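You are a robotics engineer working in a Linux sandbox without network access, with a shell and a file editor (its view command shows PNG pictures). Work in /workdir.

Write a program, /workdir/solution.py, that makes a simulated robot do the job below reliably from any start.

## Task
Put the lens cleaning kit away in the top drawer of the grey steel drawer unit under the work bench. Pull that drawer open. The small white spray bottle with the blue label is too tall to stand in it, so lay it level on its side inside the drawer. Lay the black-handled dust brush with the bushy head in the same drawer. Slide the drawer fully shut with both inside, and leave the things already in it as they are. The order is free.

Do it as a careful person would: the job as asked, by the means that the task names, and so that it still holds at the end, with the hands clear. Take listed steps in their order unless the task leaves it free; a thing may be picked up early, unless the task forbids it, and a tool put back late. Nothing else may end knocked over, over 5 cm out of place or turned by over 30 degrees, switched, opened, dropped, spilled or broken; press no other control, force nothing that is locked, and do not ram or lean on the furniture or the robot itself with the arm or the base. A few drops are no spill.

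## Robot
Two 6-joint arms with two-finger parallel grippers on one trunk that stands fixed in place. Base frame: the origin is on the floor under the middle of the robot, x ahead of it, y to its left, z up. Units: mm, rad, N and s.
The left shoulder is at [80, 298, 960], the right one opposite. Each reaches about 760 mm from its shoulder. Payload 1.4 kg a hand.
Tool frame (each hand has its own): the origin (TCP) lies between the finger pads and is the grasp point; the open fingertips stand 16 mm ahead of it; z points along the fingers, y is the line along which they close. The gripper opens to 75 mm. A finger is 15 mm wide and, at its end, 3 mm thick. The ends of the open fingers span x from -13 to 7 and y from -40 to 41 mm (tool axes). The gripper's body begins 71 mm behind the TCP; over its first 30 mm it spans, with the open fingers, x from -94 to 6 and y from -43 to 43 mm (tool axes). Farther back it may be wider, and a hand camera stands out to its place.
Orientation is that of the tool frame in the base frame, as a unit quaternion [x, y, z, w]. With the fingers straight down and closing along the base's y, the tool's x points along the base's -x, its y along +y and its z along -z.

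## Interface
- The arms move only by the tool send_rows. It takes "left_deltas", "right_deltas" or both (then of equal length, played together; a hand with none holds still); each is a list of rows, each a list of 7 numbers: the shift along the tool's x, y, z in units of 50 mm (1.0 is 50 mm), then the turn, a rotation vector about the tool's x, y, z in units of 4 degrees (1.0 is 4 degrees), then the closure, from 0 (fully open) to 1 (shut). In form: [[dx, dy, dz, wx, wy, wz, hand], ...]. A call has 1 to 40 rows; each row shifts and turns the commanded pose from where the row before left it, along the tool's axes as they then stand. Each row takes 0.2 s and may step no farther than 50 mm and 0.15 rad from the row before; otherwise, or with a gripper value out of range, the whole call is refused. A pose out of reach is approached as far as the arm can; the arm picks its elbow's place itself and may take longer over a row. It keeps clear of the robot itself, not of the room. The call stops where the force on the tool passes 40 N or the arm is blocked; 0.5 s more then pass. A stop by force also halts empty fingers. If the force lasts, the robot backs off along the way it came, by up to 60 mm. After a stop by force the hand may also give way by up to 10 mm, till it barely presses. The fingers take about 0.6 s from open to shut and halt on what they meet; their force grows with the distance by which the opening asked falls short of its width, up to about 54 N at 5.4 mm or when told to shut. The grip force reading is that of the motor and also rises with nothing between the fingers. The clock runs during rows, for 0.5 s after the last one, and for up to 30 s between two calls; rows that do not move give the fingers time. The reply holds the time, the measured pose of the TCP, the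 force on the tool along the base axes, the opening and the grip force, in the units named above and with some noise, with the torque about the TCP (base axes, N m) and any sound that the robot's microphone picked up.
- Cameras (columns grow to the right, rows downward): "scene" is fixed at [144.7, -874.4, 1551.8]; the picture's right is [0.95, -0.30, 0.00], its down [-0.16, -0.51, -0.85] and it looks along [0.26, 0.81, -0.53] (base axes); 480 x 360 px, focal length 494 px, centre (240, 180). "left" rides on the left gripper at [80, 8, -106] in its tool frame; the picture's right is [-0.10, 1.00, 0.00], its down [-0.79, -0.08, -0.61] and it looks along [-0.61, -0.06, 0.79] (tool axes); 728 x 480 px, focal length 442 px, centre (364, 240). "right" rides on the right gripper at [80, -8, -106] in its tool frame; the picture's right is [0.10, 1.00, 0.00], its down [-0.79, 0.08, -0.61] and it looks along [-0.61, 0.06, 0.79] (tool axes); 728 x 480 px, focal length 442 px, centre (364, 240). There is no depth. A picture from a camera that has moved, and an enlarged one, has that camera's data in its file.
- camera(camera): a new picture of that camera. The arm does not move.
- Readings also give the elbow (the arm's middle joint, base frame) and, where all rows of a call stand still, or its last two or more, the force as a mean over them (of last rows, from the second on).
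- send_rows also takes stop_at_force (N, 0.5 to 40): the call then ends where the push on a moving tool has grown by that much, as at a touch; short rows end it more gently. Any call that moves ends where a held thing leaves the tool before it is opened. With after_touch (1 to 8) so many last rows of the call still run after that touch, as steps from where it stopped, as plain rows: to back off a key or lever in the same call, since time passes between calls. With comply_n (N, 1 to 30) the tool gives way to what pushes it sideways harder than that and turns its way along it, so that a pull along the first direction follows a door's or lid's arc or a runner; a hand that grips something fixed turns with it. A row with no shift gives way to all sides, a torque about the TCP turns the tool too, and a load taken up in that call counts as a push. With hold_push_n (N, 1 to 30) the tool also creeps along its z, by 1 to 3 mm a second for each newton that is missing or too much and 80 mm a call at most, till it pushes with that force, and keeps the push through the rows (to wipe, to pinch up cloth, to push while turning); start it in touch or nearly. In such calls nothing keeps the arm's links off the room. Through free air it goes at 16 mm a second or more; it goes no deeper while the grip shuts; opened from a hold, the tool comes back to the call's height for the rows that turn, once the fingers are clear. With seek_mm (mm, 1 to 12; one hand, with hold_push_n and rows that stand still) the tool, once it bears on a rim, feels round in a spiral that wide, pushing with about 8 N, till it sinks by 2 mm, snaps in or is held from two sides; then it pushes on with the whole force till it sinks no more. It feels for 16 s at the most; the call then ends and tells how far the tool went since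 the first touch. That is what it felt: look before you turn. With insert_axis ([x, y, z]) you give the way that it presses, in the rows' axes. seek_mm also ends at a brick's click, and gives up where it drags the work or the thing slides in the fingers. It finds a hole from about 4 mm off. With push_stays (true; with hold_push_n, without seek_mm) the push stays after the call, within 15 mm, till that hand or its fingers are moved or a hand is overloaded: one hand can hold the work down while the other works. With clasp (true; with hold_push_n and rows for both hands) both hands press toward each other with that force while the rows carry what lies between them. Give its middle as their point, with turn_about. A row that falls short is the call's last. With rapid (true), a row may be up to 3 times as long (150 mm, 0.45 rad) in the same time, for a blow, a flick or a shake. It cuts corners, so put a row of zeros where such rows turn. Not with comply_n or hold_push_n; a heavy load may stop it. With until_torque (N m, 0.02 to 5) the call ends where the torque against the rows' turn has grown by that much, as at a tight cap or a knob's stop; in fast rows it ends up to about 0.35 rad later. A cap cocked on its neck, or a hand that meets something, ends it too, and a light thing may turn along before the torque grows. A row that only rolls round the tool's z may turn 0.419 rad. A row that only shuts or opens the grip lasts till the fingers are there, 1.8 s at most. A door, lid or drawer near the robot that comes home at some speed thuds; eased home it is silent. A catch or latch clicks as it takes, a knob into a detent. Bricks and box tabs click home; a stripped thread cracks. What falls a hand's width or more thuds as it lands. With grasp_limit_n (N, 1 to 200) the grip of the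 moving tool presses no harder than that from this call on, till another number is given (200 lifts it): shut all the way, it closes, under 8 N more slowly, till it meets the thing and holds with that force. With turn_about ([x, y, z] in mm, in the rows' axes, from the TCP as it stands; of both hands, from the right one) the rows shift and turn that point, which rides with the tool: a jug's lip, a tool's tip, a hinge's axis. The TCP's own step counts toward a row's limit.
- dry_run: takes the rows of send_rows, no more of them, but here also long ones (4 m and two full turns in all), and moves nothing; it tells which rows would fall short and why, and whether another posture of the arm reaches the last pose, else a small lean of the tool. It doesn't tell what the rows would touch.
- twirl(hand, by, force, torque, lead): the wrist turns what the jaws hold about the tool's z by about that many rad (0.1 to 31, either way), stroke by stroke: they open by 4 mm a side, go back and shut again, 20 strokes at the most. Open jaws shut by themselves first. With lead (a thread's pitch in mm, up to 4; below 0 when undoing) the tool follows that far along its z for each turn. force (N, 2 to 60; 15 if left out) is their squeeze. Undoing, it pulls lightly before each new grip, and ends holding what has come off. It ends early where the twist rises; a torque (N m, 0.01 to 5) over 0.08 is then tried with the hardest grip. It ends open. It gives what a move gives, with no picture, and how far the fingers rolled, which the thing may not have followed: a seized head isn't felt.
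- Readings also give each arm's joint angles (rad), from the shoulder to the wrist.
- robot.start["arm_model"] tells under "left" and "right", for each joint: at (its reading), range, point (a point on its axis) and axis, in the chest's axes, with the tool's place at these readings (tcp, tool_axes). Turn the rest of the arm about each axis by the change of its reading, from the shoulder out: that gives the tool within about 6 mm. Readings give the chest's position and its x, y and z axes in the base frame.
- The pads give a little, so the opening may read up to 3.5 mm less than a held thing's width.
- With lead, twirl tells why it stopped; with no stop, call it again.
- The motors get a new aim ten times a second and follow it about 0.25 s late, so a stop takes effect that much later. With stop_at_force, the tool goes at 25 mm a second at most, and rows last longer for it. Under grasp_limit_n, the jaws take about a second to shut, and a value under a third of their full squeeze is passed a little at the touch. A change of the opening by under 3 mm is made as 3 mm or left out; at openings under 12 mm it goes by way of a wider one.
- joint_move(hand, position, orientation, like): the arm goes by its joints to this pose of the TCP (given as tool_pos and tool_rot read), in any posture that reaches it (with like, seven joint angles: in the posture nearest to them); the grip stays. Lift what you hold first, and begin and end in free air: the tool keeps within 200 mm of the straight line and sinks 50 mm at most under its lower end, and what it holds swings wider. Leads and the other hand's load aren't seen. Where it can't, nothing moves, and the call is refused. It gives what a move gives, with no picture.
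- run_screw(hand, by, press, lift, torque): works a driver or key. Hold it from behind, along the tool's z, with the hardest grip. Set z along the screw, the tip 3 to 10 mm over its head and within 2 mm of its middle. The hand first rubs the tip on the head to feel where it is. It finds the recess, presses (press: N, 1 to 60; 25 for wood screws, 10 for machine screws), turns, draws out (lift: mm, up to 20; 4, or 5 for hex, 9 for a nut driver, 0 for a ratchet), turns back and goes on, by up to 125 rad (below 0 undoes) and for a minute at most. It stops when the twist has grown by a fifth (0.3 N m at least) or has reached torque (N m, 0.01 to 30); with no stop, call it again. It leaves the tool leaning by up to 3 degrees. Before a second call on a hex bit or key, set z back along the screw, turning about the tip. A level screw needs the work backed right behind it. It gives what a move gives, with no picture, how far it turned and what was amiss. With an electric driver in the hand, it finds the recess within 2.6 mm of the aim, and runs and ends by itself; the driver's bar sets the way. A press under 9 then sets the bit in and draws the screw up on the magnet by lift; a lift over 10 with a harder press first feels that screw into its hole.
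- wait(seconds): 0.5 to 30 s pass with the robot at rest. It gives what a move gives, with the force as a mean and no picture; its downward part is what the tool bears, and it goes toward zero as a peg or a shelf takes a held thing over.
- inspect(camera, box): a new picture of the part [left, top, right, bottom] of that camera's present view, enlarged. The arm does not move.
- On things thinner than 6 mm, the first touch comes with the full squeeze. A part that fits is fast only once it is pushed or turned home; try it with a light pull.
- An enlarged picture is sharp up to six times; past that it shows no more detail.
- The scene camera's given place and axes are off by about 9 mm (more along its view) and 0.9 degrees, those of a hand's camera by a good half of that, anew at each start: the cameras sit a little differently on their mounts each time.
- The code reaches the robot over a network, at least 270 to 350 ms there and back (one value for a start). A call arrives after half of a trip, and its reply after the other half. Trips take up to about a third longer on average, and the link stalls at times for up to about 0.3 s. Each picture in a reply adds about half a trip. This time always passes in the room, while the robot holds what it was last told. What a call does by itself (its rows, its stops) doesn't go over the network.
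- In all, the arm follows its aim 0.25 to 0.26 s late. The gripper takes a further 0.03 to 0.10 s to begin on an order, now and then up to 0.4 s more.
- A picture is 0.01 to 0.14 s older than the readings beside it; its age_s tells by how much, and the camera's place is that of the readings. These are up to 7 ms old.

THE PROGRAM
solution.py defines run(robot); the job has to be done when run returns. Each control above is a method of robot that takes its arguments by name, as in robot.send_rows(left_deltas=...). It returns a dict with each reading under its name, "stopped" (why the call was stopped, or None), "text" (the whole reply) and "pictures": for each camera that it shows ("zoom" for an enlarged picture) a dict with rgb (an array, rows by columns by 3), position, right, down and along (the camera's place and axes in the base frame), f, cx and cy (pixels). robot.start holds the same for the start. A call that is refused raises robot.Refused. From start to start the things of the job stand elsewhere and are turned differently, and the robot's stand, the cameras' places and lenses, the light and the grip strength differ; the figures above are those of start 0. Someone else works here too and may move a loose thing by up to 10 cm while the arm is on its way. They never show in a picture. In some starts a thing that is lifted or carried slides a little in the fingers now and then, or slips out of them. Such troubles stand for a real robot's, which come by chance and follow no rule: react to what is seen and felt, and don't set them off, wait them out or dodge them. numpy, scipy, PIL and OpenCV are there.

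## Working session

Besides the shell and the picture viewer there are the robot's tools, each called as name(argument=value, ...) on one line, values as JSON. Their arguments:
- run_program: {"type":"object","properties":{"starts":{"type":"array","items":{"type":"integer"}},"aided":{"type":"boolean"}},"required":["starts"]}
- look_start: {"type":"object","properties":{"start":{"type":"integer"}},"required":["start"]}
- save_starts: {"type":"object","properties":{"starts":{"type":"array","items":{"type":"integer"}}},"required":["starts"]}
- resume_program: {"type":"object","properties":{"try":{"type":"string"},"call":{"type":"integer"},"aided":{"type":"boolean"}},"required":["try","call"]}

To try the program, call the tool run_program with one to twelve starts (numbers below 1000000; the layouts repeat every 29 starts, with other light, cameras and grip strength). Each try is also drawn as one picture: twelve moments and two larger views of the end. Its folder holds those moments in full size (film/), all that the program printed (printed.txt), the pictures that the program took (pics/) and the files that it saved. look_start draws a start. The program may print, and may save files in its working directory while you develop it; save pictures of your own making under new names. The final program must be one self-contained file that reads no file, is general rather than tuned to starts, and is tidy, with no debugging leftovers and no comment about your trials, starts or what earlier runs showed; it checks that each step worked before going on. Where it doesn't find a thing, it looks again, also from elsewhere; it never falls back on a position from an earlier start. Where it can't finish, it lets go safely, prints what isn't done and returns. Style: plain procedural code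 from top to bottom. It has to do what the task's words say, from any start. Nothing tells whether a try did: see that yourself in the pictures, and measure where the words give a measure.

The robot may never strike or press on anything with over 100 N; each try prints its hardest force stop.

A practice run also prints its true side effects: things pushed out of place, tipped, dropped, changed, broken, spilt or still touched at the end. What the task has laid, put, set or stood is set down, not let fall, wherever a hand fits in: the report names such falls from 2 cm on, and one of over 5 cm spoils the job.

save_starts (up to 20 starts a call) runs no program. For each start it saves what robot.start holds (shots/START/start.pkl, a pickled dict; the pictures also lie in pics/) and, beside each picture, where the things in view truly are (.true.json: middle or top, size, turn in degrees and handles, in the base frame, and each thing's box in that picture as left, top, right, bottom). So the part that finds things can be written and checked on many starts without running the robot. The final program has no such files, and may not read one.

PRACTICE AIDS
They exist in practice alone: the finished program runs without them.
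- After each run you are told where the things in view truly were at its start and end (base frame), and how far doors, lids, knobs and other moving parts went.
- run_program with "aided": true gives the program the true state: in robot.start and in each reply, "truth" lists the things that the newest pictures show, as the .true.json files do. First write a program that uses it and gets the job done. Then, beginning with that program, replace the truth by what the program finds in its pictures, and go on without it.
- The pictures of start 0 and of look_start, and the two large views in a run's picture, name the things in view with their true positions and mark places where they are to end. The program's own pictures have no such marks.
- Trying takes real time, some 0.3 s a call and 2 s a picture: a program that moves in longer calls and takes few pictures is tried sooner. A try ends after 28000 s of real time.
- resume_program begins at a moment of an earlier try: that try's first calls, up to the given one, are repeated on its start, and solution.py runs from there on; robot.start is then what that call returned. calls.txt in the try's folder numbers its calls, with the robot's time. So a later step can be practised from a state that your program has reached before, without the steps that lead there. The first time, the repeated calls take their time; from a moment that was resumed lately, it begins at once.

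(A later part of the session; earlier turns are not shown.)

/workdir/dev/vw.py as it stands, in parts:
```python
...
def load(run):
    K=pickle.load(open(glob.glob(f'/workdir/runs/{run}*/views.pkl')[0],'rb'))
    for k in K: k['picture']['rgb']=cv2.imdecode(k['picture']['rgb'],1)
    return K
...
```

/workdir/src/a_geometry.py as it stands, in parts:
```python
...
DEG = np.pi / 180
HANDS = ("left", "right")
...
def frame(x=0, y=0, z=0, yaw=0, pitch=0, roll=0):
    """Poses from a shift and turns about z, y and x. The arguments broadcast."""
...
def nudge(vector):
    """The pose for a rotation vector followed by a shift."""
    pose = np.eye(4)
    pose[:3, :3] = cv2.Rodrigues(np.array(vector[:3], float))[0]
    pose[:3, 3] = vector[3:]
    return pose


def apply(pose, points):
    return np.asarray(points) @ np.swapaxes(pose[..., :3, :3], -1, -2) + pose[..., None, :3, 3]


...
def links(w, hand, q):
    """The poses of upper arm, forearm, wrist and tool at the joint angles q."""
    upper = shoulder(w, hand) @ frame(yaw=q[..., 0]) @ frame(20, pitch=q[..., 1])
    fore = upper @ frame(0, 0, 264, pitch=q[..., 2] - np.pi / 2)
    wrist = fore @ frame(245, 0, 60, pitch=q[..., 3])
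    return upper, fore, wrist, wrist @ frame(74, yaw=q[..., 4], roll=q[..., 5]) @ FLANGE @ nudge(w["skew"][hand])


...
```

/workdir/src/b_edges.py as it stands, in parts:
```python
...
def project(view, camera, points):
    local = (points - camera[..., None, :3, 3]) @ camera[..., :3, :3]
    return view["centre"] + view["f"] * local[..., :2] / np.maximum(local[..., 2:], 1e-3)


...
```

```bash
cd /workdir && cat src/d_motion.py src/e_looking.py src/f_steps.py
```

```text
# ---------------------------------------------------------------- moving

def ball_blocks(centres, radii):
    return [np.r_[centre, 0, 0, 0, 1, 0, radius] for centre, radius in zip(centres, radii)]


def thing_blocks(w, name):
    """A thing where it was seen; while that is unknown, all the space that it may take up."""
    if name not in w["things"]:
        return [block((BENCH_EDGE, 340), (BENCH_END, 380), (BENCH_TOP, 885))]
    spheres = np.array(SPHERES[name])
    return ball_blocks(apply(w["things"][name], spheres[:, :3]), spheres[:, 3])


def room_blocks(w, without=None):
    """The furniture, the drawer and the loose things, but for the one named."""
    things = [one for name in SPHERES if name != without for one in thing_blocks(w, name)]
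    return furniture() + drawer_blocks(w["opening"]) + [handle_block(w["opening"])] + things + w["contents"]


def arm_blocks(w, hand):
    centres, radii = arm_spheres(w, hand, joints_now(w, hand), 75)
    count = len(UPPER_ARM + FOREARM + WRIST)
    gripper = apply(tool_pose(w, hand), [(-45, 0, -90), (-10, 0, -25), (70, 0, -122)])
    return ball_blocks(centres[:count], radii[:count]) + ball_blocks(gripper, (75, 55, 45))


def room_at(w, hand, poses, blocks, gap=75, load=(), tips=0):
    return leeway(w, hand, joints_for(w, hand, poses), blocks, gap, load, tips)


def play(w, hand, poses, **options):
    """Run the tool from where it is through the poses. Tells why it was stopped, if it was."""
    path = np.array([tool_pose(w, hand), *poses]) @ inv(nudge(w["skew"][hand]))
    steps = inv(path[:-1]) @ path[1:]
    turns = Rotation.from_matrix(steps[:, :3, :3]).as_rotvec()
    rows = np.c_[steps[:, :3, 3] / 50, turns / (4 * DEG), np.full(len(steps), 1 - w["gap"][hand] / 75)]
    for first in range(0, len(rows), 40):
        w["now"] = w["robot"].send_rows(**{hand + "_deltas": rows[first:first + 40].tolist()}, **options)
        if w["now"]["stopped"]:
            return w["now"]["stopped"]
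    return None


def set_gap(w, hand, gap, **options):
    """Open or shut the fingers. Tells how far apart they end."""
    w["gap"][hand] = gap
    play(w, hand, [tool_pose(w, hand)] * 3, **options)
    return w["now"][hand + "_grip_width"]


def slide(w, hand, goal, step=20, within=None):
    """Go straight to the goal, and make up for the joints' give till the tool is that near to it."""
    for _ in range(4):
        stopped = play(w, hand, line(tool_pose(w, hand), goal, step))
        if stopped:
            raise Trouble(f"the {hand} arm was stopped: {stopped}")
        if within is None or norm(tool_pose(w, hand)[:3, 3] - goal[:3, 3]) < within:
            return


def find_way(w, hand, goal, blocks, load=()):
    """Joint angles on a way to the goal's that keeps clear of the blocks, or None.

    The way is a straight line plus three sine waves for each joint. A load is kept low, and
    over the bench or the drawer.
    """
    start, gap = joints_now(w, hand), max(w["gap"][hand], w["now"][hand + "_grip_width"])
    ends = leeway(w, hand, np.array([start, goal]), blocks, gap, load)
    underneath = [block((20, 300), (-300, 500), (0, 810)), block((110 - w["opening"], 300), (-150, 150), (0, 810))]

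    def ways(waves, count):
        share = np.linspace(0, 1, count)[:, None]
        return start + share * (goal - start) + np.sin(np.pi * share * (1, 2, 3)) @ waves

    def shortfall(q):
        tool = links(w, hand, q)[3][..., :3, 3]
        wanted = np.minimum(ends[0] + 0.3 * norm(tool - tool[..., :1, :], axis=-1),
                            ends[1] + 0.3 * norm(tool - tool[..., -1:, :], axis=-1))
        return np.maximum(np.minimum(wanted, 35) - leeway(w, hand, q, blocks, gap, load), 0), tool

    best, spread = np.zeros((3, 6)), np.outer((0.5, 0.25, 0.12), np.ones(6))
    for attempt in range(30):
        if shortfall(ways(best, 90))[0].max() < (5 if attempt < 8 else 18) and (attempt > 3 or not len(load)):
            return ways(best, 300)
        if attempt in (14, 22):
            spread = np.outer((0.9, 0.5, 0.25), np.ones(6))
        waves = best + spread * w["rng"].normal(size=(200, 3, 6)) * (np.arange(200) > 0)[:, None, None]
        q = ways(waves, 24)
        short, tool = shortfall(q)
        cost = short.max(1) + 2 * short.mean(1) + 3 * norm(np.diff(q, axis=1), axis=-1).sum(1)
        if len(load):
            cost += 0.3 * np.maximum(distance(tool, underneath), 0).mean(1)
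        elite = waves[np.argsort(cost)[:16]]
        best, spread = elite[0], 0.3 * spread + 0.7 * np.sqrt(((elite - elite[0]) ** 2).mean(0)) + 0.01
    return None


def travel(w, hand, goal, without=None, load=()):
    """Bring the tool to the goal through free air, starting and ending gently."""
    blocks = room_blocks(w, without) + arm_blocks(w, OTHER[hand])
    q = find_way(w, hand, joints_for(w, hand, goal), blocks, load)
    if q is None:
        raise Trouble(f"the {hand} arm has no clear way")
    poses = links(w, hand, q)[3]
    shifts = norm(np.diff(poses[:, :3, 3], axis=0), axis=1)
    turns = Rotation.from_matrix((inv(poses[:-1]) @ poses[1:])[:, :3, :3]).magnitude()
    rows = np.r_[0, np.cumsum(np.max([shifts / 36, turns / 0.11, abs(np.diff(q, axis=0)).max(1) / 0.14], 0))]
    count = int(rows[-1] * (1.5 if len(load) else 1)) + 4
    pace = np.cumsum(np.minimum(np.minimum(np.arange(count) + 1, np.arange(count, 0, -1)), 3))
    marks = np.interp(rows[-1] * pace / pace[-1], rows, np.arange(len(q)))
    q = np.stack([np.interp(marks, np.arange(len(q)), joint) for joint in q.T], 1)
    stopped = play(w, hand, links(w, hand, q)[3])
    if stopped:
        raise Trouble(f"the {hand} arm was stopped: {stopped}")


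def park(w, hand):
    """Put an arm where it is out of the other's way and clear of everything."""
    if w["parked"].get(hand) is not None and norm(tool_pose(w, hand)[:3, 3] - w["parked"][hand]) < 40:
        return
    swing, lean, elbow, pitch = grid(np.arange(-2.2, 2.3, 0.2), (-0.7, -0.3, 0.1), (1.3, 1.8), (0.6, 1.2))
    q = np.stack([swing, lean, elbow, pitch, 0 * swing, 0 * swing], 1)
    centres, radii = arm_spheres(w, hand, q, 75)
    work = [block((-330, 280), (-260, 260), (500, 1000))] + ball_blocks([shoulder(w, OTHER[hand])[:3, 3]], [200])
    room = leeway(w, hand, q, room_blocks(w) + arm_blocks(w, OTHER[hand]))
    score = (4 * np.minimum(room, 50) + np.minimum((distance(centres[:, 3:], work) - radii[3:]).min(1), 300)
             - 15 * norm(q - joints_now(w, hand), axis=1))
    travel(w, hand, links(w, hand, q[score.argmax()])[3])
    w["parked"][hand] = tool_pose(w, hand)[:3, 3]


# ---------------------------------------------------------------- looking

def look(w, name):
    reply = w["robot"].camera(camera=name)
    view = make_view(w, name, reply["pictures"][name])
    log_view(w, view, reply)
    return view


def best_viewpoint(w, hand, points, distances, used=()):
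    """The tool pose from which that hand's camera best sees the points, away from used viewpoints."""
    heading, tilt, roll, away = grid(np.arange(0, 360, 20) * DEG, np.arange(10, 71, 15) * DEG,
                                     np.arange(-180, 180, 30) * DEG, distances)
    cameras = aimed(*points.mean(0), heading, tilt) @ frame(z=-away, yaw=roll) @ frame(roll=-14 * DEG)
    q = joints_for(w, hand, cameras @ inv(w["mount"][hand]))
    room = leeway(w, hand, q, room_blocks(w) + arm_blocks(w, OTHER[hand]))
    if room.max() < 25:
        return -np.inf, None
    cameras, q, away, room = (values[room >= 25] for values in (cameras, q, away, room))
    blocks = furniture() + drawer_blocks(w["opening"]) + trunk_blocks(w) + arm_blocks(w, OTHER[hand])
    score = (100 * in_sight(w["lens"][hand], cameras, points, blocks).mean(1) + 0.5 * np.minimum(room, 45)
             - 0.05 * away - 2 * norm(q - joints_now(w, hand), axis=1))
    for camera in used:
        apart = norm(cameras[:, :3, 3] - camera[:3, 3], axis=1) + 100 * norm(cameras[:, :3, 0] - camera[:3, 0], axis=1)
        score -= 0.2 * np.maximum(330 - apart, 0)
    return score.max(), cameras[score.argmax()] @ inv(w["mount"][hand])


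def look_at(w, hands, points, distances, used=()):
    """A view of the points, by whichever of the hands is better placed; None if none can."""
    choices = [best_viewpoint(w, hand, points, distances, used) + (hand,) for hand in hands]
    _, tool, hand = max(choices, key=lambda choice: choice[0])
    if tool is None:
        return None
    w["gap"][hand] = 75
    travel(w, hand, tool)
    return look(w, hand)


def calibrate(w):
    """Look at the drawers twice with each hand, to learn the stand and the hands' skews."""
    edges = furniture_edges()
    points = edges[(edges[:, 9] != WOOD_SIDE) & (edges[:, 2] > 300), :3][::3]
    for hand in HANDS:
        used = []
        for _ in range(2):
            view = look_at(w, [hand], points, (380, 480, 600), used)
            if view is None:
                break
            used.append(camera_of(w, view))
            count = lock_on(w, view, edges, np.array([2.5 * DEG] * 3 + [15] * 3), w["rng"])
            if count >= 28:
                w["views"].append(view)
                adjust(w)
            log(w, "calibrated", hand, count)
        park(w, hand)


# ---------------------------------------------------------------- the drawer

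def drawer_holds():
    """Ways to hold the shut drawer, each with the fingers' gap, the width of what they grip, rows of
    tool poses and how awkward these are. The hand can roll along a row without letting go."""
    tilts = np.arange(30, 91, 10) * DEG
    roll, y, yaw, tilt = (values.reshape(-1, len(tilts)) for values in
                          grid((-np.pi / 2, np.pi / 2), (-30, 0, 30), np.arange(-40, 41, 10) * DEG, tilts))
    on_handle = frame(-2, y, HANDLE_HEIGHT, 0, np.pi / 2 - tilt) @ frame(yaw=yaw, roll=roll) @ frame(pitch=np.pi / 2)
    by_handle = 40, 10, on_handle, 10 * abs(yaw) + 0.1 * abs(y) + 15 * abs(tilt - 55 * DEG).clip(0.2) - 3
    y, heading, tilt = (values[:, None] for values in
                        grid(np.arange(-120, 121, 40), (-np.pi / 2, np.pi / 2), np.arange(-30, 31, 15) * DEG))
    on_front = aimed((FRONT + DRAWER_INSIDE) / 2, y, DRAWER_RIM - 8, heading, tilt)
    return by_handle, (60, DRAWER_INSIDE - FRONT, on_front, 0.04 * abs(y) + 8 * abs(tilt))


def drawer_ways(w, hand, hold, openings):
    """For each of the openings in turn, the roomiest way up to it with that hold, and its room."""
    gap, _, grips, awkward = hold
    things = [one for name in SPHERES for one in thing_blocks(w, name) if one[2] > DRAWER_RIM]
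    tables, ways = [], []
    for opening in openings:
        poses, blocks = frame(-opening) @ grips, furniture() + drawer_blocks(opening) + things
        front = box_points((-opening, FRONT - opening), (-HALF_WIDTH, HALF_WIDTH), (DRAWER_FLOOR, DRAWER_RIM))
        most = min(25, distance(front, trunk_blocks(w)).min() - 10)
        held = np.minimum(room_at(w, hand, poses, blocks, gap, tips=20), most) - awkward
        off = np.minimum(room_at(w, hand, poses @ frame(z=-BACK_OFF), blocks, gap), most) - awkward
        tables.append(np.minimum(held, maximum_filter1d(tables[-1], 3) if tables else off))
        ending = np.minimum(tables[-1], off)
        row, column = np.unravel_index(ending.argmax(), ending.shape)
        chosen = [column]
        for table in tables[-2::-1]:
            near = np.clip(chosen[0] + np.array([0, -1, 1]), 0, grips.shape[1] - 1)
            chosen.insert(0, near[np.minimum(table[row, near], ending.max()).argmax()])
        ways.append((ending.max(), frame(-openings[:len(chosen)]) @ grips[row, chosen]))
    return ways


def plan_stroke(w, goal):
    """The hand, hold and way that bring the drawer nearest to that opening."""
    openings = np.linspace(w["opening"], goal, int(abs(goal - w["opening"]) / 20) + 2)
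    plans = [(len(way) + min(room, 14) + (len(way) == len(openings)) * 3 + room / 10, hand, hold, way)
             for hold in drawer_holds() for hand in HANDS
             for room, way in drawer_ways(w, hand, hold, openings)[1:] if room > 6]
    if not plans:
        raise Trouble("no hand can move the drawer any farther")
    return max(plans, key=lambda plan: plan[0])[1:]


def let_go(w, hand, gap, away):
    """Open the fingers to that gap, and draw the tool back along its fingers."""
    set_gap(w, hand, gap)
    slide(w, hand, tool_pose(w, hand) @ frame(z=-away), 12, within=8)


def stroke(w, goal):
    """Take hold of the drawer, move it toward that opening, and let go."""
    hand, (gap, width, _, _), way = plan_stroke(w, goal)
    log(w, "stroke", hand, width, way[0][:3, 3], way[-1][:3, 3])
    park(w, OTHER[hand])
    w["gap"][hand] = gap
    travel(w, hand, way[0] @ frame(z=-BACK_OFF))
    slide(w, hand, way[0] @ frame(z=-BACK_OFF), within=3)
    slide(w, hand, way[0], 12, within=2.5)
    log(w, "at drawer", hand, tool_pose(w, hand)[:3, 3] - way[0][:3, 3])
    set_gap(w, hand, 0, grasp_limit_n=200)
    log(w, "gripped", hand, tool_pose(w, hand)[:3, 3] - way[0][:3, 3])
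    start = tool_pose(w, hand)
    way = frame(*(start[:3, 3] - way[0][:3, 3])) @ way
    play(w, hand, np.concatenate([line(a, b, 12, 0.07) for a, b in zip(way, way[1:])]))
    log(w, "moved", hand, tool_pose(w, hand)[:3, 3] - way[-1][:3, 3])
    for _ in range(7 if goal == 0 and width < 14 else 1):
        play(w, hand, line(tool_pose(w, hand), frame(5) @ tool_pose(w, hand) if goal == 0 else way[-1]))
        log(w, "moved", hand, tool_pose(w, hand)[:3, 3] - way[-1][:3, 3])
    w["opening"] = max(w["opening"] - (tool_pose(w, hand)[0, 3] - start[0, 3]), 0)
    let_go(w, hand, gap, BACK_OFF)
    log(w, "released", hand, w["opening"])


# ---------------------------------------------------------------- putting a thing away

def stands(pose):
    return pose[2, 0] > 0.7


def load_of(name, grip):
    """The spheres over a thing in the tool's frame, when the tool has that pose on it."""
    spheres = np.array(SPHERES[name], float)
    return list(np.c_[apply(inv(grip), spheres[:, :3]), spheres[:, 3]])


def tips_height(tools, gap):
    """How high the lowest corner of the fingers is."""
    return apply(tools, np.c_[np.stack(grid((-13, 7), (-gap / 2 - 3, gap / 2 + 3)), 1), [16] * 4])[..., 2].min(-1)


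def best_berth(w, hand, name, grip):
    """The roomiest pose for the thing in the drawer, when it is held with that grip."""
    x, y, yaw, roll = grid(np.arange(DRAWER_INSIDE + 45 - w["opening"], -40, 20), np.arange(-80, 171, 25),
                           np.arange(0, 360, 22.5) * DEG, (0, -0.2, 0.2))
    berths = frame(x, y, DRAWER_FLOOR + LYING_HEIGHT[name], yaw, 0, roll)
    blocks, gap, load = room_blocks(w, name), DIAMETER[name] + 16, load_of(name, grip)
    walls = [one for one in blocks if one[2] + one[5] + one[8] > DRAWER_FLOOR]
    spheres = np.array(SPHERES[name])
    score = np.minimum((distance(apply(berths, spheres[:, :3]), walls) - spheres[:, 3]).min(1), 35)
    score[(distance(apply(berths, spheres[:, :3]), drawer_blocks(w["opening"])[-1:]) > 25).any(1)] = -99
    for lift, among in ((0, walls), (ABOVE_BERTH, blocks), (ABOVE_BERTH / 2, blocks), (15, walls)):
        good = score > max(score.max() - 40, -10)
        room = room_at(w, hand, frame(z=lift) @ berths[good] @ grip, among, gap, load)
        score[good], score[~good] = np.minimum(score[good], room), -99
    score -= 25 * abs(roll) + 4 * abs(np.sin(yaw)) + 3 * abs(np.sin(2 * yaw))
    return score.max(), berths[score.argmax()]


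def best_take(w, hand, name, grip):
    """The roomiest tool pose that takes the thing with that grip.

    A thing that lies far off is taken with the hand leaning over it and turned a little from its line.
    """
    pose = w["things"][name]
    if stands(pose):
        roll, yaw = grid(np.arange(-180, 180, 5) * DEG, [0])
        tools, awkward = pose @ frame(roll=roll) @ grip, 0
    else:
        roll, yaw = grid(np.arange(-49, 50, 7) * DEG, np.arange(-24, 25, 12) * DEG)
        tools, awkward = pose @ frame(yaw=yaw, roll=roll) @ grip, 22 * abs(roll) + 35 * abs(yaw)
        surface = BENCH_TOP if pose[2, 3] > BENCH_TOP else DRAWER_FLOOR
        tools[:, 2, 3] += np.maximum(surface + 1 - tips_height(tools, DIAMETER[name]), 0)
    blocks = room_blocks(w, name)
    score = np.minimum.reduce([room_at(w, hand, frame(z=0 if stands(pose) else 12) @ tools, blocks, OPEN_GAP[name], tips=25),
                               room_at(w, hand, tools @ frame(z=-ABOVE_THING), blocks),
                               room_at(w, hand, frame(z=LIFT) @ tools, blocks, OPEN_GAP[name])])
    score = np.minimum(score, 30) - awkward - norm(joints_for(w, hand, tools) - joints_now(w, hand), axis=1)
    return score.max(), tools[score.argmax()]


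def plan_transfer(w, name):
    """The hand and the grip with which the thing is best both taken and laid down."""
    standing = stands(w["things"][name])
    tilts = np.array((20, 25, 32, 40, 48) if standing else (0, 12, 24, 36, 45)) * DEG
    plans = []
    for along, heading, tilt in zip(*grid((0, 14) if standing else (0,), (0, np.pi), np.union1d(tilts, -tilts))):
        grip = aimed(along, 0, 0, heading, tilt) @ frame(z=-2)
        plans += [(best_take(w, hand, name, grip)[0], 10 * abs(tilt) + along / 4, hand, grip) for hand in HANDS]
    best = (-30, None, None)
    for room, awkward, hand, grip in sorted(plans, key=lambda plan: plan[1] - plan[0]):
        if room - awkward > best[0] + 1:
            room = min(room, best_berth(w, hand, name, grip)[0] + 8)
            best = max(best, (room - awkward, hand, grip), key=lambda plan: plan[0])
    return best
```

```bash
cd /workdir && cat src/g_run.py src/y_aid.py src/z_dev.py dev/util.py dev/c1.py dev/cal_run.py dev/vw.py dev/f2.py
```

```text
def close_in(w, name):
    """Bring an open hand just before the thing, and look at it again from there."""
    for _ in range(4):
        _, hand, grip = plan_transfer(w, name)
        if hand is None:
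            raise Trouble(f"no hand can reach the {name}")
        tool = best_take(w, hand, name, grip)[1]
        park(w, OTHER[hand])
        w["gap"][hand] = 75
        travel(w, hand, tool @ frame(z=-ABOVE_THING))
        slide(w, hand, tool @ frame(z=-ABOVE_THING), within=4)
        before = w["things"][name]
        seen = refind(w, name, look(w, hand))
        log(w, "close in", hand, seen, w["things"][name][:3, 3] - before[:3, 3])
        if not seen:
            locate(w, name)
        elif norm(w["things"][name][:3, 3] - before[:3, 3]) < 15 and w["things"][name][:3, 0] @ before[:3, 0] > 0.98:
            return hand, w["things"][name] @ inv(before) @ tool, grip
    raise Trouble(f"the {name} doesn't stay in its place")


def take(w, name):
    hand, tool, grip = close_in(w, name)
    raised = frame(z=0 if stands(w["things"][name]) else max(BENCH_TOP + 3 - tips_height(tool, OPEN_GAP[name]), 0)) @ tool
    w["gap"][hand] = OPEN_GAP[name]
    slide(w, hand, raised @ frame(z=-30), 15, within=2)
    slide(w, hand, raised, 10, within=2)
    log(w, "at thing", hand, tool_pose(w, hand)[:3, 3] - raised[:3, 3])
    look(w, hand)
    if not stands(w["things"][name]):
        for _ in range(3):
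            play(w, hand, [frame(z=-3) @ tool_pose(w, hand)])
            log(w, "down", hand, tips_height(tool_pose(w, hand), OPEN_GAP[name]))
    set_gap(w, hand, 0, grasp_limit_n=SQUEEZE)
    log(w, "gripped", hand, tool_pose(w, hand)[:3, 3] - tool[:3, 3])
    look(w, hand)
    slide(w, hand, frame(z=LIFT) @ tool_pose(w, hand), 8, within=8)
    log(w, "lifted", hand)
    look(w, hand)
    return hand, grip


def lay_down(w, hand, name, grip):
    berth = best_berth(w, hand, name, grip)[1]
    tool = berth @ grip
    travel(w, hand, frame(z=ABOVE_BERTH) @ tool, name, load_of(name, grip))
    slide(w, hand, frame(z=ABOVE_BERTH) @ tool, within=4)
    log(w, "above berth", hand, berth[:3, 3])
    look(w, hand)
    slide(w, hand, frame(z=20) @ tool, 12, within=3)
    log(w, "near berth", hand, tool_pose(w, hand)[:3, 3] - tool[:3, 3])
    look(w, hand)
    for _ in range(8):
        play(w, hand, [frame(z=-4) @ tool_pose(w, hand)])
        log(w, "down", hand, tool_pose(w, hand)[:3, 3] - tool[:3, 3])
    look(w, hand)
    set_gap(w, hand, DIAMETER[name] + 16)
    w["things"][name] = berth
    slide(w, hand, frame(z=ABOVE_BERTH) @ tool_pose(w, hand), 12)
    set_gap(w, hand, 75)
    look(w, hand)


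def run(robot):
    w = new_world(robot)
    views = [make_view(w, name, picture) for name, picture in robot.start["pictures"].items()]
    if not find_furniture(w, views):
        return
    log(w, "found", "left")
    calibrate(w)
    look(w, "scene")
    for name in (BOTTLE, BRUSH):
        locate(w, name)
    for _ in range(3):
        if w["opening"] < WIDE_OPEN - 40:
            stroke(w, WIDE_OPEN)
    inside = np.stack(grid(np.linspace(DRAWER_INSIDE + 60 - w["opening"], -20, 5), np.linspace(-190, 170, 7), [DRAWER_FLOOR + 5]), 1)
    look_at(w, HANDS, inside, (330, 420, 520))
    look(w, "scene")
    w["contents"] = ball_blocks([(u - w["opening"], -150, 545) for u in (115, 215, 315)], [35] * 3)
    for name in (BOTTLE, BRUSH):
        hand, grip = take(w, name)
        lay_down(w, hand, name, grip)
    look_at(w, HANDS, inside, (330, 420, 520))
    look(w, "scene")
    for _ in range(3):
        if w["opening"] > 10:
            stroke(w, 0)
    look_at(w, HANDS, np.array(label_edges(FRONT, LABEL_HEIGHTS[0]) + label_edges(FRONT, LABEL_HEIGHTS[1]))[:, :3], (300, 380, 480))
    for hand in HANDS:
        park(w, hand)


def true_thing(w, name, listed):
    for t in listed:
        if t["name"] == {BOTTLE: "lens cleaner spray", BRUSH: "dust brush"}[name]:
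            c = apply(w["base"], [t["centre"]])[0]
            yaw = t["yaw"] * DEG + np.arctan2(w["base"][1, 0], w["base"][0, 0])
            if name == BOTTLE:
                return frame(c[0], c[1], BENCH_TOP + BOTTLE_FOOT, 0, -np.pi / 2)
            return frame(c[0], c[1], BENCH_TOP + 14, yaw)


def refind(w, name, view):
    pose = true_thing(w, name, view["truth"])
    if pose is not None:
        w["things"][name] = pose
    return pose is not None


def locate(w, name):
    used = []
    for _ in range(4):
        y = (0, 250) if name == BOTTLE else (-280, 0)
        view = look_at(w, HANDS, np.stack(grid(np.linspace(0, 220, 4), np.linspace(*y, 4), [BENCH_TOP + 40]), 1), (330, 420, 520), used)
        used.append(camera_of(w, view))
        if refind(w, name, view):
            return


import pickle, re, traceback
np.set_printoptions(precision=1, suppress=True, linewidth=200)
KEPT = []
LOGFILE = None


def note(*words):
    print(*words, file=LOGFILE)


def log(w, tag, hand, *more):
    r = w["now"]
    force = w["base"][:3, :3] @ r[hand + "_wrist_force"]
    extra = [l for l in r.get("text", "").split("\n") if re.search("sound|heard|stop|short|click|thud|left the", l)]
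    note(f"{r['time_s']:.0f}s", tag, hand, *[round(float(m), 1) if isinstance(m, float) else m for m in more],
          "F", force, "w", r[hand + "_grip_width"], *extra)
    if tag in ("found", "calibrated"):
        for t in w["robot"].start.get("truth", []):
            if t["name"] == "top drawer":
                h = apply(w["base"], [t["handles"][0], t["centre"]])
                note("    stand error", h[0, :2], round(np.degrees(np.arctan2(*(h[1] - h[0])[1::-1])), 1), "skew",
                      *[np.r_[w["skew"][n][:3] / DEG, w["skew"][n][3:]] for n in HANDS])


def log_view(w, view, reply):
    view["truth"] = reply.get("truth", [])
    keep = {k: w[k] for k in ("base", "skew", "mount", "drawn_mount", "opening", "contents")}
    picture = dict(reply["pictures"][view["name"]])
    picture["rgb"] = cv2.imencode(".png", picture["rgb"])[1]
    KEPT.append(dict(keep, name=view["name"], picture=picture, truth=view["truth"], things=dict(w["things"]),
                     now={k: v for k, v in w["now"].items() if k != "pictures"}))
    for t in view["truth"]:
        if t["name"] in ("lens cleaner spray", "dust brush", "top drawer"):
            note("      view", len(KEPT) - 1, view["name"], t["name"], apply(w["base"], [t["centre"]])[0], t.get("tilt"), t.get("foot_top_z"), t.get("now"))


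plain_run, plain_world, WORLD, CALLS = run, new_world, [], []


def new_world(robot):
    WORLD.append(plain_world(robot))
    return WORLD[-1]


class Spy:
    def __init__(self, robot):
        self.robot = robot

    def __getattr__(self, name):
        return getattr(self.robot, name)

    def send_rows(self, **arguments):
        reply = self.robot.send_rows(**arguments)
        CALLS.append((arguments, {k: v for k, v in reply.items() if k != "pictures"}))
        return reply


def run(robot):
    global LOGFILE
    LOGFILE = open("log.txt", "w")
    CALLS.append(({}, {k: v for k, v in robot.start.items() if k != "pictures"}))
    try:
        plain_run(Spy(robot))
    except Exception:
        traceback.print_exc(file=__import__("sys").stdout)
    pickle.dump(KEPT, open("views.pkl", "wb"))
    pickle.dump(CALLS, open("calls.pkl", "wb"))
    pickle.dump({k: v for k, v in WORLD[-1].items() if k not in ("robot", "views", "lens")}, open("world.pkl", "wb"))
    LOGFILE.close()
import json,pickle,numpy as np,cv2,glob,os
from scipy.spatial.transform import Rotation as Ro
np.set_printoptions(precision=1,suppress=True,linewidth=200)
def start(s): return pickle.load(open(f'/workdir/shots/{s}/start.pkl','rb'))
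def truth(s):
    th={}
    for c in ('scene','left','right'):
        for t in json.load(open(f'/workdir/shots/{s}/pics/000_{c}.true.json'))['things']: th.setdefault(t['name'],t)
    return th
def benchT(th):
    d=th['top drawer'];h=np.array(d['handles'][0]);ax=np.array(d['centre'])-h;ax[2]=0;ax/=np.linalg.norm(ax)
    T=np.eye(4);T[:3,0]=ax;T[:3,1]=[-ax[1],ax[0],0];T[:2,3]=(h+ax*d['now'])[:2];return T
def proj(p,X):
    X=np.atleast_2d(np.array(X,float))-p['position']
    z=X@p['along'];return np.stack([p['cx']+p['f']*(X@p['right'])/z,p['cy']+p['f']*(X@p['down'])/z],-1)
def ray(p,uv):
    return np.array(p['along'])+(uv[0]-p['cx'])/p['f']*np.array(p['right'])+(uv[1]-p['cy'])/p['f']*np.array(p['down'])
def onz(p,uv,z):
    r=ray(p,uv);return p['position']+r*(z-p['position'][2])/r[2]
def boxedges(lo,hi):
    c=np.array([[x,y,z] for x in(lo[0],hi[0]) for y in (lo[1],hi[1]) for z in (lo[2],hi[2])],float)
    return [(c[i],c[j]) for i in range(8) for j in range(i) if bin(i^j).count('1')==1]
def draw(im,p,segs,k=1,T=np.eye(4),col=(0,255,0)):
    for a,b in segs:
        X=np.linspace(a,b,30)@T[:3,:3].T+T[:3,3];X=X[(X-p['position'])@p['along']>30]
        if len(X)>1: cv2.polylines(im,[np.clip((proj(p,X)*k-0.5)*16,-1e6,1e6).astype(np.int32)],False,col,1,cv2.LINE_AA,4)
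def big(p,k,g=1): return cv2.resize((255*(p['rgb']/255.)**g).astype(np.uint8),None,fx=k,fy=k,interpolation=cv2.INTER_CUBIC)
def save(n,ims,cols=None):
    if isinstance(ims,list):
        cols=cols or len(ims);ims=list(ims)
        while len(ims)%cols: ims.append(ims[0]*0)
        ims=np.vstack([np.hstack(ims[i:i+cols]) for i in range(0,len(ims),cols)])
    cv2.imwrite('/workdir/dev/'+n+'.png',ims[...,::-1])
def loadpic(f):
    p={k:(np.array(v) if isinstance(v,list) else v) for k,v in json.load(open(f[:-4]+'.json')).items()};p['rgb']=cv2.imread(f)[...,::-1].copy();return p
def rect(p,T,o,a,b,na,nb,g=1):
    o,a,b=map(lambda x:np.array(x,float),(o,a,b))
    X=o+np.arange(na)[None,:,None]*a+np.arange(nb)[:,None,None]*b
    uv=proj(p,X.reshape(-1,3)@T[:3,:3].T+T[:3,3]).reshape(nb,na,2).astype(np.float32)-0.5
    return cv2.remap(big(p,1,g),uv[...,0],uv[...,1],cv2.INTER_CUBIC)
from vw import *
def solve(k):
    w,v=view_of(k);best=(0,None);E=furniture_edges()
    for s in range(6):
        u=dict(v);n=lock_on(w,u,E,np.array([3*DEG]*3+[15]*3),np.random.default_rng(s))
        if n>best[0]: best=(n,u)
    n,u=best
    if n<50: return None
    P,seen,nor=u['matches']
    f=lambda c:((project(u,camera_of(w,u,c),P)-seen)*nor).sum(1)
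    c=least_squares(f,np.zeros(6),x_scale=[.01]*3+[5]*3).x;r=least_squares(lambda c:robust(f(c)),c,x_scale=[.01]*3+[5]*3)
    h=k['name'];sd=np.sqrt(np.diag(inv(r.jac.T@r.jac)))*np.std(f(r.x))
    return dict(hand=h,n=n,c=r.x,sd=sd,rms=np.std(f(r.x)),q=joints_now(w,h),now=k['now'],tool=tool_as_read(w,h),view={x:u[x] for x in('name','read','f','centre','matches','slack')},w={x:w[x] for x in('base','mount','drawn_mount')})
if __name__=='__main__':
    from multiprocessing import Pool
    out={}
    for run in sys.argv[1:]:
        out[run]=R=[r for r in Pool(2).map(solve,load(run)) if r]
        print(run)
        if run==sys.argv[1]:
          for r in sorted(R,key=lambda r:r['hand']): print(r['hand'][0],r['n'],'%.2f'%r['rms'],'tool',r['c'][:3]/DEG,r['c'][3:],'base',r['tool'][:3,:3]@r['c'][:3]/DEG,r['tool'][:3,:3]@r['c'][3:],'sd',r['sd'][3:],'q',r['q'])
    pickle.dump(out,open('cal.pkl','wb'))


def run(robot):
    w = new_world(robot)
    d = [t for t in robot.start["truth"] if t["name"] == "top drawer"][0]
    h = np.array(d["handles"][0]); ax = np.array(d["centre"]) - h
    w["base"] = inv(frame(h[0], h[1], 0, np.arctan2(ax[1], ax[0])))
    rng = np.random.default_rng(1)
    edges = furniture_edges()
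    points = edges[(edges[:, 9] != WOOD_SIDE) & (edges[:, 2] > 300), :3][::3]
    for hand in HANDS:
        look(w, hand)
    for hand in HANDS:
        park(w, OTHER[hand])
        heading, tilt, roll, away = grid(np.arange(-70, 71, 10) * DEG, np.arange(30, 91, 10) * DEG, np.arange(-180, 180, 15) * DEG, (330, 400, 480, 560, 650))
        cameras = aimed(*points.mean(0), heading, tilt) @ frame(z=-away, yaw=roll) @ frame(roll=-14 * DEG)
        q = joints_for(w, hand, cameras @ inv(w["mount"][hand]))
        blocks = room_blocks(w) + arm_blocks(w, OTHER[hand])
        good = leeway(w, hand, q, blocks) > 45
        cameras, q = cameras[good], q[good]
        good = in_sight(w["lens"][hand], cameras, points, furniture()[:2] + trunk_blocks(w)).mean(1) > 0.55
        cameras, q = cameras[good], q[good]
        far = norm((q - joints_now(w, hand)) * (2, 2, 2, 1, 1, 0.5), axis=1)
        for _ in range(14):
            k = far.argmax()
            far = np.minimum(far, norm((q - q[k]) * (2, 2, 2, 1, 1, 0.5), axis=1))
            try:
                travel(w, hand, links(w, hand, q[k])[3])
            except Trouble as e:
                print(e)
                continue
            look(w, hand)
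from f2 import *
def load(run):
    K=pickle.load(open(glob.glob(f'/workdir/runs/{run}*/views.pkl')[0],'rb'))
    for k in K: k['picture']['rgb']=cv2.imdecode(k['picture']['rgb'],1)
    return K
def view_of(k):
    w=dict(k,rng=np.random.default_rng(0),things=dict(k['things']));v=make_view(w,k['name'],k['picture']);v['truth']=k['truth'];return w,v
def dline(im,v,cam,a,b,col):
    X=np.linspace(a,b,20);X=X[(X-cam[:3,3])@cam[:3,2]>20]
    if len(X)>1: cv2.polylines(im,[np.clip(project(v,cam,X)*16,-1e6,1e6).astype(np.int32)],False,col,1,cv2.LINE_AA,4)
def overlay(k,g=0.7):
    w,v=view_of(k);cam=camera_of(w,v);im=big(k['picture'],1,g)
    for t in [t for t in k['truth'] if 'centre' in t]:
        c=apply(w['base'],[t['centre']])[0];yaw=t.get('yaw',0)*DEG+np.arctan2(w['base'][1,0],w['base'][0,0])
        if t['name']=='dust brush': d=np.array([np.cos(yaw),np.sin(yaw),0]);dline(im,v,cam,c-86*d,c+86*d,(0,255,0))
        if t['name']=='lens cleaner spray' and t['tilt']<20: dline(im,v,cam,c-[0,0,61],c+[0,0,82],(0,255,0))
    o=w['opening']
    for a,b in boxedges((FRONT-o,-HALF_WIDTH,533),(DRAWER_INSIDE-o,HALF_WIDTH,DRAWER_RIM))+[((DRAWER_INSIDE-o,s*DRAWER_SIDE,z),(-25,s*DRAWER_SIDE,z)) for s in(-1,1) for z in(DRAWER_FLOOR,DRAWER_RIM)]+[((-25,-360,740),(-25,600,740))]: dline(im,v,cam,np.array(a,float),np.array(b,float),(255,0,0))
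    return cv2.resize(im,(728,480)) if k['name']=='scene' else im
if __name__=='__main__':
    ims=[]
    for a in sys.argv[2:]:
        run,ix=a.split(':');K=load(run);ims+=[overlay(K[i]) for i in eval('['+ix+']')]
    save('a',ims,int(sys.argv[1]))
import sys,time,types;from util import *
for f in('a_geometry','b_edges','c_bench','d_motion','e_looking','f_steps'): exec(open(f'/workdir/src/{f}.py').read())
def truepose(w,t):
    c=apply(w['base'],[t['centre']])[0];yaw=t['yaw']*DEG+np.arctan2(w['base'][1,0],w['base'][0,0])
    if 'spray' in t['name']: return frame(c[0],c[1],BENCH_TOP+BOTTLE_FOOT,0,-np.pi/2)
    return frame(c[0],c[1],BENCH_TOP+14,yaw)
def world(s):
    th=truth(s);w=dict(base=inv(benchT(th)),skew={h:np.zeros(6) for h in HANDS},now=start(s),opening=0,contents=[],parked={},gap={h:75 for h in HANDS},rng=np.random.default_rng(0))
    for k in (29,58,0):
        if s+k<69: th={**truth(s+k),**th}
    w['things']={BOTTLE:truepose(w,th['lens cleaner spray']),BRUSH:truepose(w,th['dust brush'])}
    return w
def strokes(w,goal):
    out=''
    for _ in range(3):
        if abs(w['opening']-goal)<25: break
        try: hand,hold,way=plan_stroke(w,goal)
        except Trouble: out+='X';break
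        w['opening']+=way[0][0,3]-way[-1][0,3];out+=f"{hand[0]}{hold[1]}>{w['opening']:.0f} "
    return out
def one(s):
    w=world(s);t0=time.time();out=f'{s} '+strokes(w,320);o=w['opening']
    w['contents']=ball_blocks([(u-o,-150,545) for u in(115,215,315)],[35]*3)
    for name in(BOTTLE,BRUSH):
        t1=time.time();room,hand,grip=plan_transfer(w,name)
        if hand is None: out+=' | NONE';continue
        a,tool=best_take(w,hand,name,grip);b,berth=best_berth(w,hand,name,grip)
        out+=f' | {hand[0]} {a:.0f} {b:.0f} +{grip[0,3]:.0f} gz {np.degrees(np.arcsin(grip[0,2])):.0f} gx{grip[0,0]:.0f} lean {np.degrees(np.arcsin(tool[2,1])):.0f} mis {np.degrees(np.arcsin(tool[:3,1]@w["things"][name][:3,0])):.0f} berth {berth[:2,3]} {np.degrees(np.arctan2(berth[1,0],berth[0,0])):.0f}'
        w['things'][name]=berth
    return out+' | '+strokes(w,0)+f' {time.time()-t0:.0f}s'
if __name__=='__main__':
    from multiprocessing import Pool
    for x in Pool(2).map(one,eval(sys.argv[1])): print(x)
```

```bash
cd /workdir/dev && cat > c2.py <<'EOF'
from vw import *
C=pickle.load(open('cal.pkl','rb'))
Z={h:np.zeros(6) for h in HANDS}
def fk(h,q): return links(dict(base=np.eye(4),skew=Z),h,q)
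def grav(h,q):
    up,fo,wr,tl=fk(h,q);S=frame(60,300 if h=='left' else -300,960)@frame(yaw=q[0])@frame(20)
    ms=[(apply(up,[[0,0,130]])[0],1.0),(apply(fo,[[130,0,50]])[0],1.0),(apply(wr,[[74,0,0]])[0],.5),(apply(tl,[[-30,0,-90]])[0],.8)]
    w5=wr@frame(74);w6=w5@frame(yaw=q[4])
    ax=[(S[:3,3],S[:3,1],0),(fo[:3,3],fo[:3,1],1),(wr[:3,3],wr[:3,1],2),(w5[:3,3],w5[:3,2],3),(w6[:3,3],w6[:3,0],3)]
    return np.r_[0,[sum(np.cross(p-o,[0,0,-9.81*m])@a for p,m in ms[k:])/1000 for o,a,k in ax]]
def cam(r,p):
    h=r['hand'];q=r['q'];w=r['w']
    d=p.get('off',0)*DEG+p.get('comp',0)*r['g']*DEG+p.get('sc',0)*q*DEG+p.get('gs',0)*np.tanh(r['g']*5)*DEG
    S=frame(60,300 if h=='left' else -300,960)
    m=nudge(p.get('sh',np.zeros(6))*([DEG]*3+[3]*3))
    T=S@m@inv(S)@fk(h,q+d)[3]@inv(fk(h,q)[3])@r['tool']
    return w['base']@T@nudge(p.get('tool',np.zeros(6))*([DEG]*3+[3]*3))@w['mount'][h]
def res(R,p):
    out=[]
    for r in R:
        P,seen,nor=r['view']['matches'];out.append(((project(r['view'],cam(r,p),P)-seen)*nor).sum(1))
    return out
if __name__=='__main__':
  for run,RR in C.items():
    for h in HANDS:
        R=[r for r in RR if r['hand']==h]
        for r in R: r['g']=grav(h,r['q'])
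        print(run,h,len(R))
        for keys in (['tool'],['off'],['off','tool'],['off','comp'],['off','sh'],['off','sc'],['off','comp','tool']):
            mk=lambda x:dict(zip(keys,x.reshape(-1,6)))
            x=least_squares(lambda x:np.r_[np.concatenate(res(R,mk(x)))/3,x/3],np.zeros(6*len(keys))).x
            print('  ',keys,'rms',np.array([np.sqrt(np.mean(e**2)) for e in res(R,mk(x))]),x.reshape(-1,6).round(1).tolist())
EOF
python3 c2.py
```

```text
011_start28 left 14
   ['tool'] rms [ 9.4  3.7  5.8 17.4  7.5 17.4  1.6 12.3 18.6 16.  15.9  4.  17.3 18.9] [[0.4, 1.0, -0.5, 0.6, 0.0, 1.9]]
   ['off'] rms [3.3 4.2 4.2 4.8 1.8 4.4 5.2 3.3 2.3 6.1 1.8 5.5 3.6 2.2] [[0.8, 0.3, -1.1, 3.1, 0.2, 2.0]]
   ['off', 'tool'] rms [4.  2.6 1.2 2.5 2.3 2.6 3.3 2.5 1.5 1.9 0.6 2.5 1.4 1.8] [[0.8, -0.2, -0.1, 2.3, 0.2, 0.9], [0.1, -0.0, 0.8, 0.6, 0.2, 2.8]]
   ['off', 'comp'] rms [2.7 3.8 1.3 2.4 1.5 2.  3.9 1.  1.9 3.5 1.3 4.7 1.2 1.6] [[0.5, 2.2, -2.1, 2.7, 0.7, 1.7], [0.0, -0.1, 0.1, -0.1, -2.4, 2.8]]
   ['off', 'sh'] rms [1.5 1.9 0.9 1.4 1.3 0.9 1.2 3.1 1.8 3.4 1.2 1.4 2.  1.5] [[0.2, 1.3, -0.2, 2.5, 0.5, 1.9], [-0.4, -1.1, 0.2, 3.3, -0.8, -1.6]]
   ['off', 'sc'] rms [2.1 3.4 2.1 1.7 1.2 2.2 3.2 1.5 2.4 2.4 0.9 4.2 1.7 1.5] [[0.3, 2.8, -2.6, 3.1, 0.6, 1.8], [-0.7, -0.8, -0.2, -0.1, 0.8, -0.2]]
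   ['off', 'comp', 'tool'] rms [1.9 1.9 1.  1.6 2.2 2.  2.7 1.7 1.7 1.  1.  2.7 1.4 1.4] [[0.6, -0.9, 0.1, 2.5, 0.6, 0.8], [0.0, 0.0, -0.1, 0.4, -0.7, 0.9], [-0.0, 0.0, 0.8, 0.0, -0.1, 3.4]]
011_start28 right 9
   ['tool'] rms [28.4 34.3 29.8 24.6 20.8 26.5 28.9 18.  16.7] [[0.4, 0.8, -7.1, -1.1, -5.3, 5.4]]
   ['off'] rms [2.7 1.3 4.6 4.3 3.5 3.2 2.3 4.  4.3] [[-1.0, 1.5, -1.8, 5.5, -1.1, -5.1]]
   ['off', 'tool'] rms [2.1 1.7 2.5 1.8 1.9 3.6 1.3 3.2 2.4] [[-0.9, 0.6, -1.0, 5.3, -1.0, -2.7], [0.0, 0.2, -2.5, -1.5, -1.1, 4.0]]
   ['off', 'comp'] rms [1.7 1.8 4.3 3.  2.9 2.4 1.6 2.8 3. ] [[-1.4, 3.4, -2.6, 4.5, -0.8, -5.5], [-0.0, -0.1, 0.2, 0.1, -0.8, 7.0]]
   ['off', 'sh'] rms [1.8 0.8 1.6 1.1 2.1 2.  1.  1.2 1. ] [[-0.1, -1.1, 0.5, 5.4, 0.3, -3.6], [-1.9, -0.3, -0.1, 6.0, 1.3, -1.1]]
   ['off', 'sc'] rms [1.8 1.9 4.3 3.2 3.  2.5 1.2 2.7 3.5] [[-1.8, 2.5, -3.0, 4.3, -0.6, -5.5], [0.3, -0.3, 0.6, 0.6, 0.7, -0.3]]
   ['off', 'comp', 'tool'] rms [1.6 1.3 2.1 1.2 2.9 2.9 0.8 2.4 1.8] [[-1.0, -0.2, -0.5, 4.9, -1.2, -2.8], [-0.0, -0.0, 0.1, 0.7, 1.6, 3.5], [-0.2, 0.6, -2.5, -2.0, -1.3, 5.4]]
011_start5 left 15
   ['tool'] rms [14.1 16.1 22.4 18.9 12.6 15.4  4.  18.4 17.9 21.8 14.2 14.6 16.3 13.3  8.9] [[0.7, 1.4, -2.6, 0.3, 1.8, -1.3]]
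   ['off'] rms [4.9 6.4 4.6 1.9 5.8 2.6 3.3 3.8 3.7 2.5 3.5 4.4 5.3 3.8 4. ] [[0.4, -0.1, -1.6, 5.3, 1.2, -1.2]]
   ['off', 'tool'] rms [6.1 4.4 2.6 1.5 2.6 1.8 1.3 2.5 2.5 1.1 3.5 2.5 3.4 2.3 3.6] [[0.5, -0.5, -1.1, 5.1, 1.1, -0.6], [-0.1, -0.2, -0.5, -0.7, -0.2, 4.0]]
   ['off', 'comp'] rms [4.4 4.  5.1 1.8 4.5 1.7 2.8 3.5 1.9 2.9 2.4 4.9 4.4 2.7 3.4] [[0.6, 2.3, -1.9, 4.4, 1.1, -1.1], [0.0, -0.2, 0.0, -0.7, -1.2, 2.3]]
   ['off', 'sh'] rms [2.1 2.1 2.1 1.1 1.3 0.8 1.9 1.3 1.1 0.7 1.  1.7 1.4 1.  1.9] [[0.1, -0.4, 0.5, 3.8, 1.0, -1.6], [0.6, -0.1, 0.1, 5.1, -2.0, -1.0]]
   ['off', 'sc'] rms [3.5 4.2 5.8 2.2 4.2 1.7 2.7 3.  1.8 1.9 1.7 4.1 4.7 2.4 3. ] [[0.5, 0.9, -5.0, 4.4, 1.1, -1.2], [-0.2, 0.5, 1.3, 1.1, 0.6, -0.0]]
   ['off', 'comp', 'tool'] rms [4.5 1.8 3.9 1.2 3.  2.1 1.5 2.1 2.2 1.7 2.3 2.7 3.  2.3 2. ] [[0.7, 1.1, -1.2, 4.6, 1.0, -0.5], [0.0, -0.1, -0.1, -0.3, -0.5, -0.5], [-0.3, -0.3, -0.4, -0.2, -0.3, 3.4]]
011_start5 right 14
   ['tool'] rms [6.1 6.3 8.  7.  8.1 6.5 6.9 7.1 5.6 6.1 9.9 8.1 4.4 4.3] [[0.3, -0.5, -0.1, 0.0, -0.7, -0.5]]
   ['off'] rms [0.9 2.2 2.8 3.9 3.6 2.1 0.9 2.2 3.9 2.4 2.5 1.2 2.8 2.5] [[0.2, -0.2, 1.0, -2.3, -0.5, -0.1]]
   ['off', 'tool'] rms [1.3 1.5 1.5 1.9 2.  1.5 1.4 1.5 0.9 1.1 1.2 1.6 2.8 1.8] [[0.1, -0.0, 1.0, -2.6, -0.3, -0.2], [0.6, 0.1, -0.3, 0.2, 0.3, -0.6]]
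   ['off', 'comp'] rms [1.3 1.8 1.1 1.2 1.6 2.7 1.6 1.4 2.5 0.7 2.1 1.8 1.9 2.5] [[0.5, -0.8, 0.5, -2.2, -0.8, 0.0], [0.0, 0.1, 0.1, 0.6, -0.6, -1.6]]
   ['off', 'sh'] rms [2.5 1.2 1.8 2.9 2.1 2.1 0.8 1.6 2.2 1.8 1.7 0.5 1.2 2.1] [[0.3, 0.0, 0.4, -1.8, -0.4, 0.7], [-0.7, -0.9, 0.3, -1.8, 0.4, -0.4]]
   ['off', 'sc'] rms [1.3 1.4 1.5 2.7 2.  3.2 1.4 1.6 2.8 0.8 2.1 1.2 1.6 2.7] [[0.4, 0.5, 2.3, -2.3, -0.8, 0.1], [0.2, -0.6, -0.8, -0.5, 0.4, 0.1]]
   ['off', 'comp', 'tool'] rms [0.8 1.4 1.  1.5 1.1 1.6 1.6 1.3 0.7 0.7 1.1 1.2 1.7 1.6] [[0.2, -1.3, 1.2, -2.2, -0.4, -0.2], [0.0, 0.1, 0.0, 0.4, 0.0, -0.9], [0.5, 0.1, -0.2, 0.1, 0.0, 0.3]]
011_start38 left 11
   ['tool'] rms [14.9 17.1  9.8 15.4  7.5 11.9 17.6  3.9 11.3  1.6 11. ] [[-1.7, -0.9, 0.2, 0.6, -1.5, 2.2]]
   ['off'] rms [3.3 1.8 0.8 2.9 1.4 2.3 2.5 2.4 1.5 4.  1.8] [[0.2, -0.3, 1.0, -0.0, 1.7, 0.6]]
   ['off', 'tool'] rms [1.7 1.  0.8 2.7 1.3 1.3 1.1 1.3 1.5 2.  1.6] [[-0.1, -0.6, 0.9, 0.4, 1.8, 0.2], [0.3, 0.1, 0.1, -1.0, 0.2, 2.7]]
   ['off', 'comp'] rms [2.  1.  1.5 2.  1.5 1.9 1.3 1.9 1.2 2.3 1.4] [[0.4, 0.6, 0.2, -0.1, 1.6, 0.7], [0.0, -0.0, 0.0, 0.1, -0.9, 3.9]]
   ['off', 'sh'] rms [1.3 0.7 1.5 1.4 0.8 1.2 0.9 0.7 1.4 1.5 1.3] [[0.2, 0.5, 0.8, -0.1, 1.5, 0.4], [0.2, -0.6, 0.2, 0.3, -2.3, 0.6]]
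   ['off', 'sc'] rms [1.8 1.1 1.6 2.1 1.1 1.8 1.  1.6 1.4 1.9 1.2] [[-0.1, 0.7, 0.3, 0.3, 1.6, 0.5], [-0.4, -0.2, -0.1, -0.2, 0.5, -0.1]]
   ['off', 'comp', 'tool'] rms [1.8 1.  1.1 1.8 1.  0.9 1.5 1.  1.  1.3 1.6] [[-0.0, 0.5, 0.7, 0.6, 1.7, 0.1], [-0.0, -0.0, -0.1, -0.1, -0.9, 4.1], [0.2, -0.2, 0.1, -0.7, -0.1, 1.8]]
011_start38 right 15
   ['tool'] rms [ 3.5  6.4  8.8  3.4  7.  10.9  8.4  1.9 10.1  2.3  6.3 10.3  7.6  9.5  2.5] [[-0.3, 0.3, -1.4, -1.0, -0.3, -1.6]]
   ['off'] rms [1.8 0.9 2.7 1.2 1.9 1.2 1.8 1.8 3.4 2.6 2.2 1.9 1.4 2.5 1.8] [[-0.9, -0.2, 0.9, -0.9, 1.3, -1.8]]
   ['off', 'tool'] rms [2.1 0.8 1.9 0.8 1.3 0.9 1.8 1.8 3.1 1.3 1.6 1.4 1.1 1.6 0.9] [[-0.9, 0.1, 0.5, -0.6, 1.4, -1.0], [0.1, -0.2, -1.0, -0.4, -0.3, 0.5]]
   ['off', 'comp'] rms [1.5 0.9 2.  1.5 1.7 1.3 1.8 1.5 1.4 1.9 1.5 1.9 1.3 2.2 0.9] [[-0.9, -1.0, 1.0, -0.6, 1.4, -1.7], [0.0, 0.0, 0.0, 0.4, 0.5, 2.7]]
   ['off', 'sh'] rms [1.1 0.6 2.2 1.4 1.7 0.8 1.6 0.7 2.  2.2 1.8 1.9 1.5 2.6 1.8] [[-0.2, -0.4, 0.8, -0.6, 1.5, -1.2], [-0.4, -0.5, -0.2, -0.3, -0.7, -1.1]]
   ['off', 'sc'] rms [1.4 1.2 2.  1.5 1.4 0.8 1.7 1.7 1.7 2.1 1.4 1.5 1.5 2.2 1.6] [[-0.8, 0.3, 1.9, -0.3, 1.5, -1.7], [-0.3, -0.7, -0.7, -0.7, -0.3, 0.1]]
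   ['off', 'comp', 'tool'] rms [1.6 0.8 1.2 1.2 1.1 1.  1.3 1.5 1.4 1.3 1.6 1.2 1.2 1.4 0.8] [[-0.9, -1.2, 0.8, -0.3, 1.4, -0.9], [-0.0, 0.1, 0.0, 0.5, 0.5, 1.6], [0.0, -0.1, -0.9, -0.6, -0.3, 1.3]]
```

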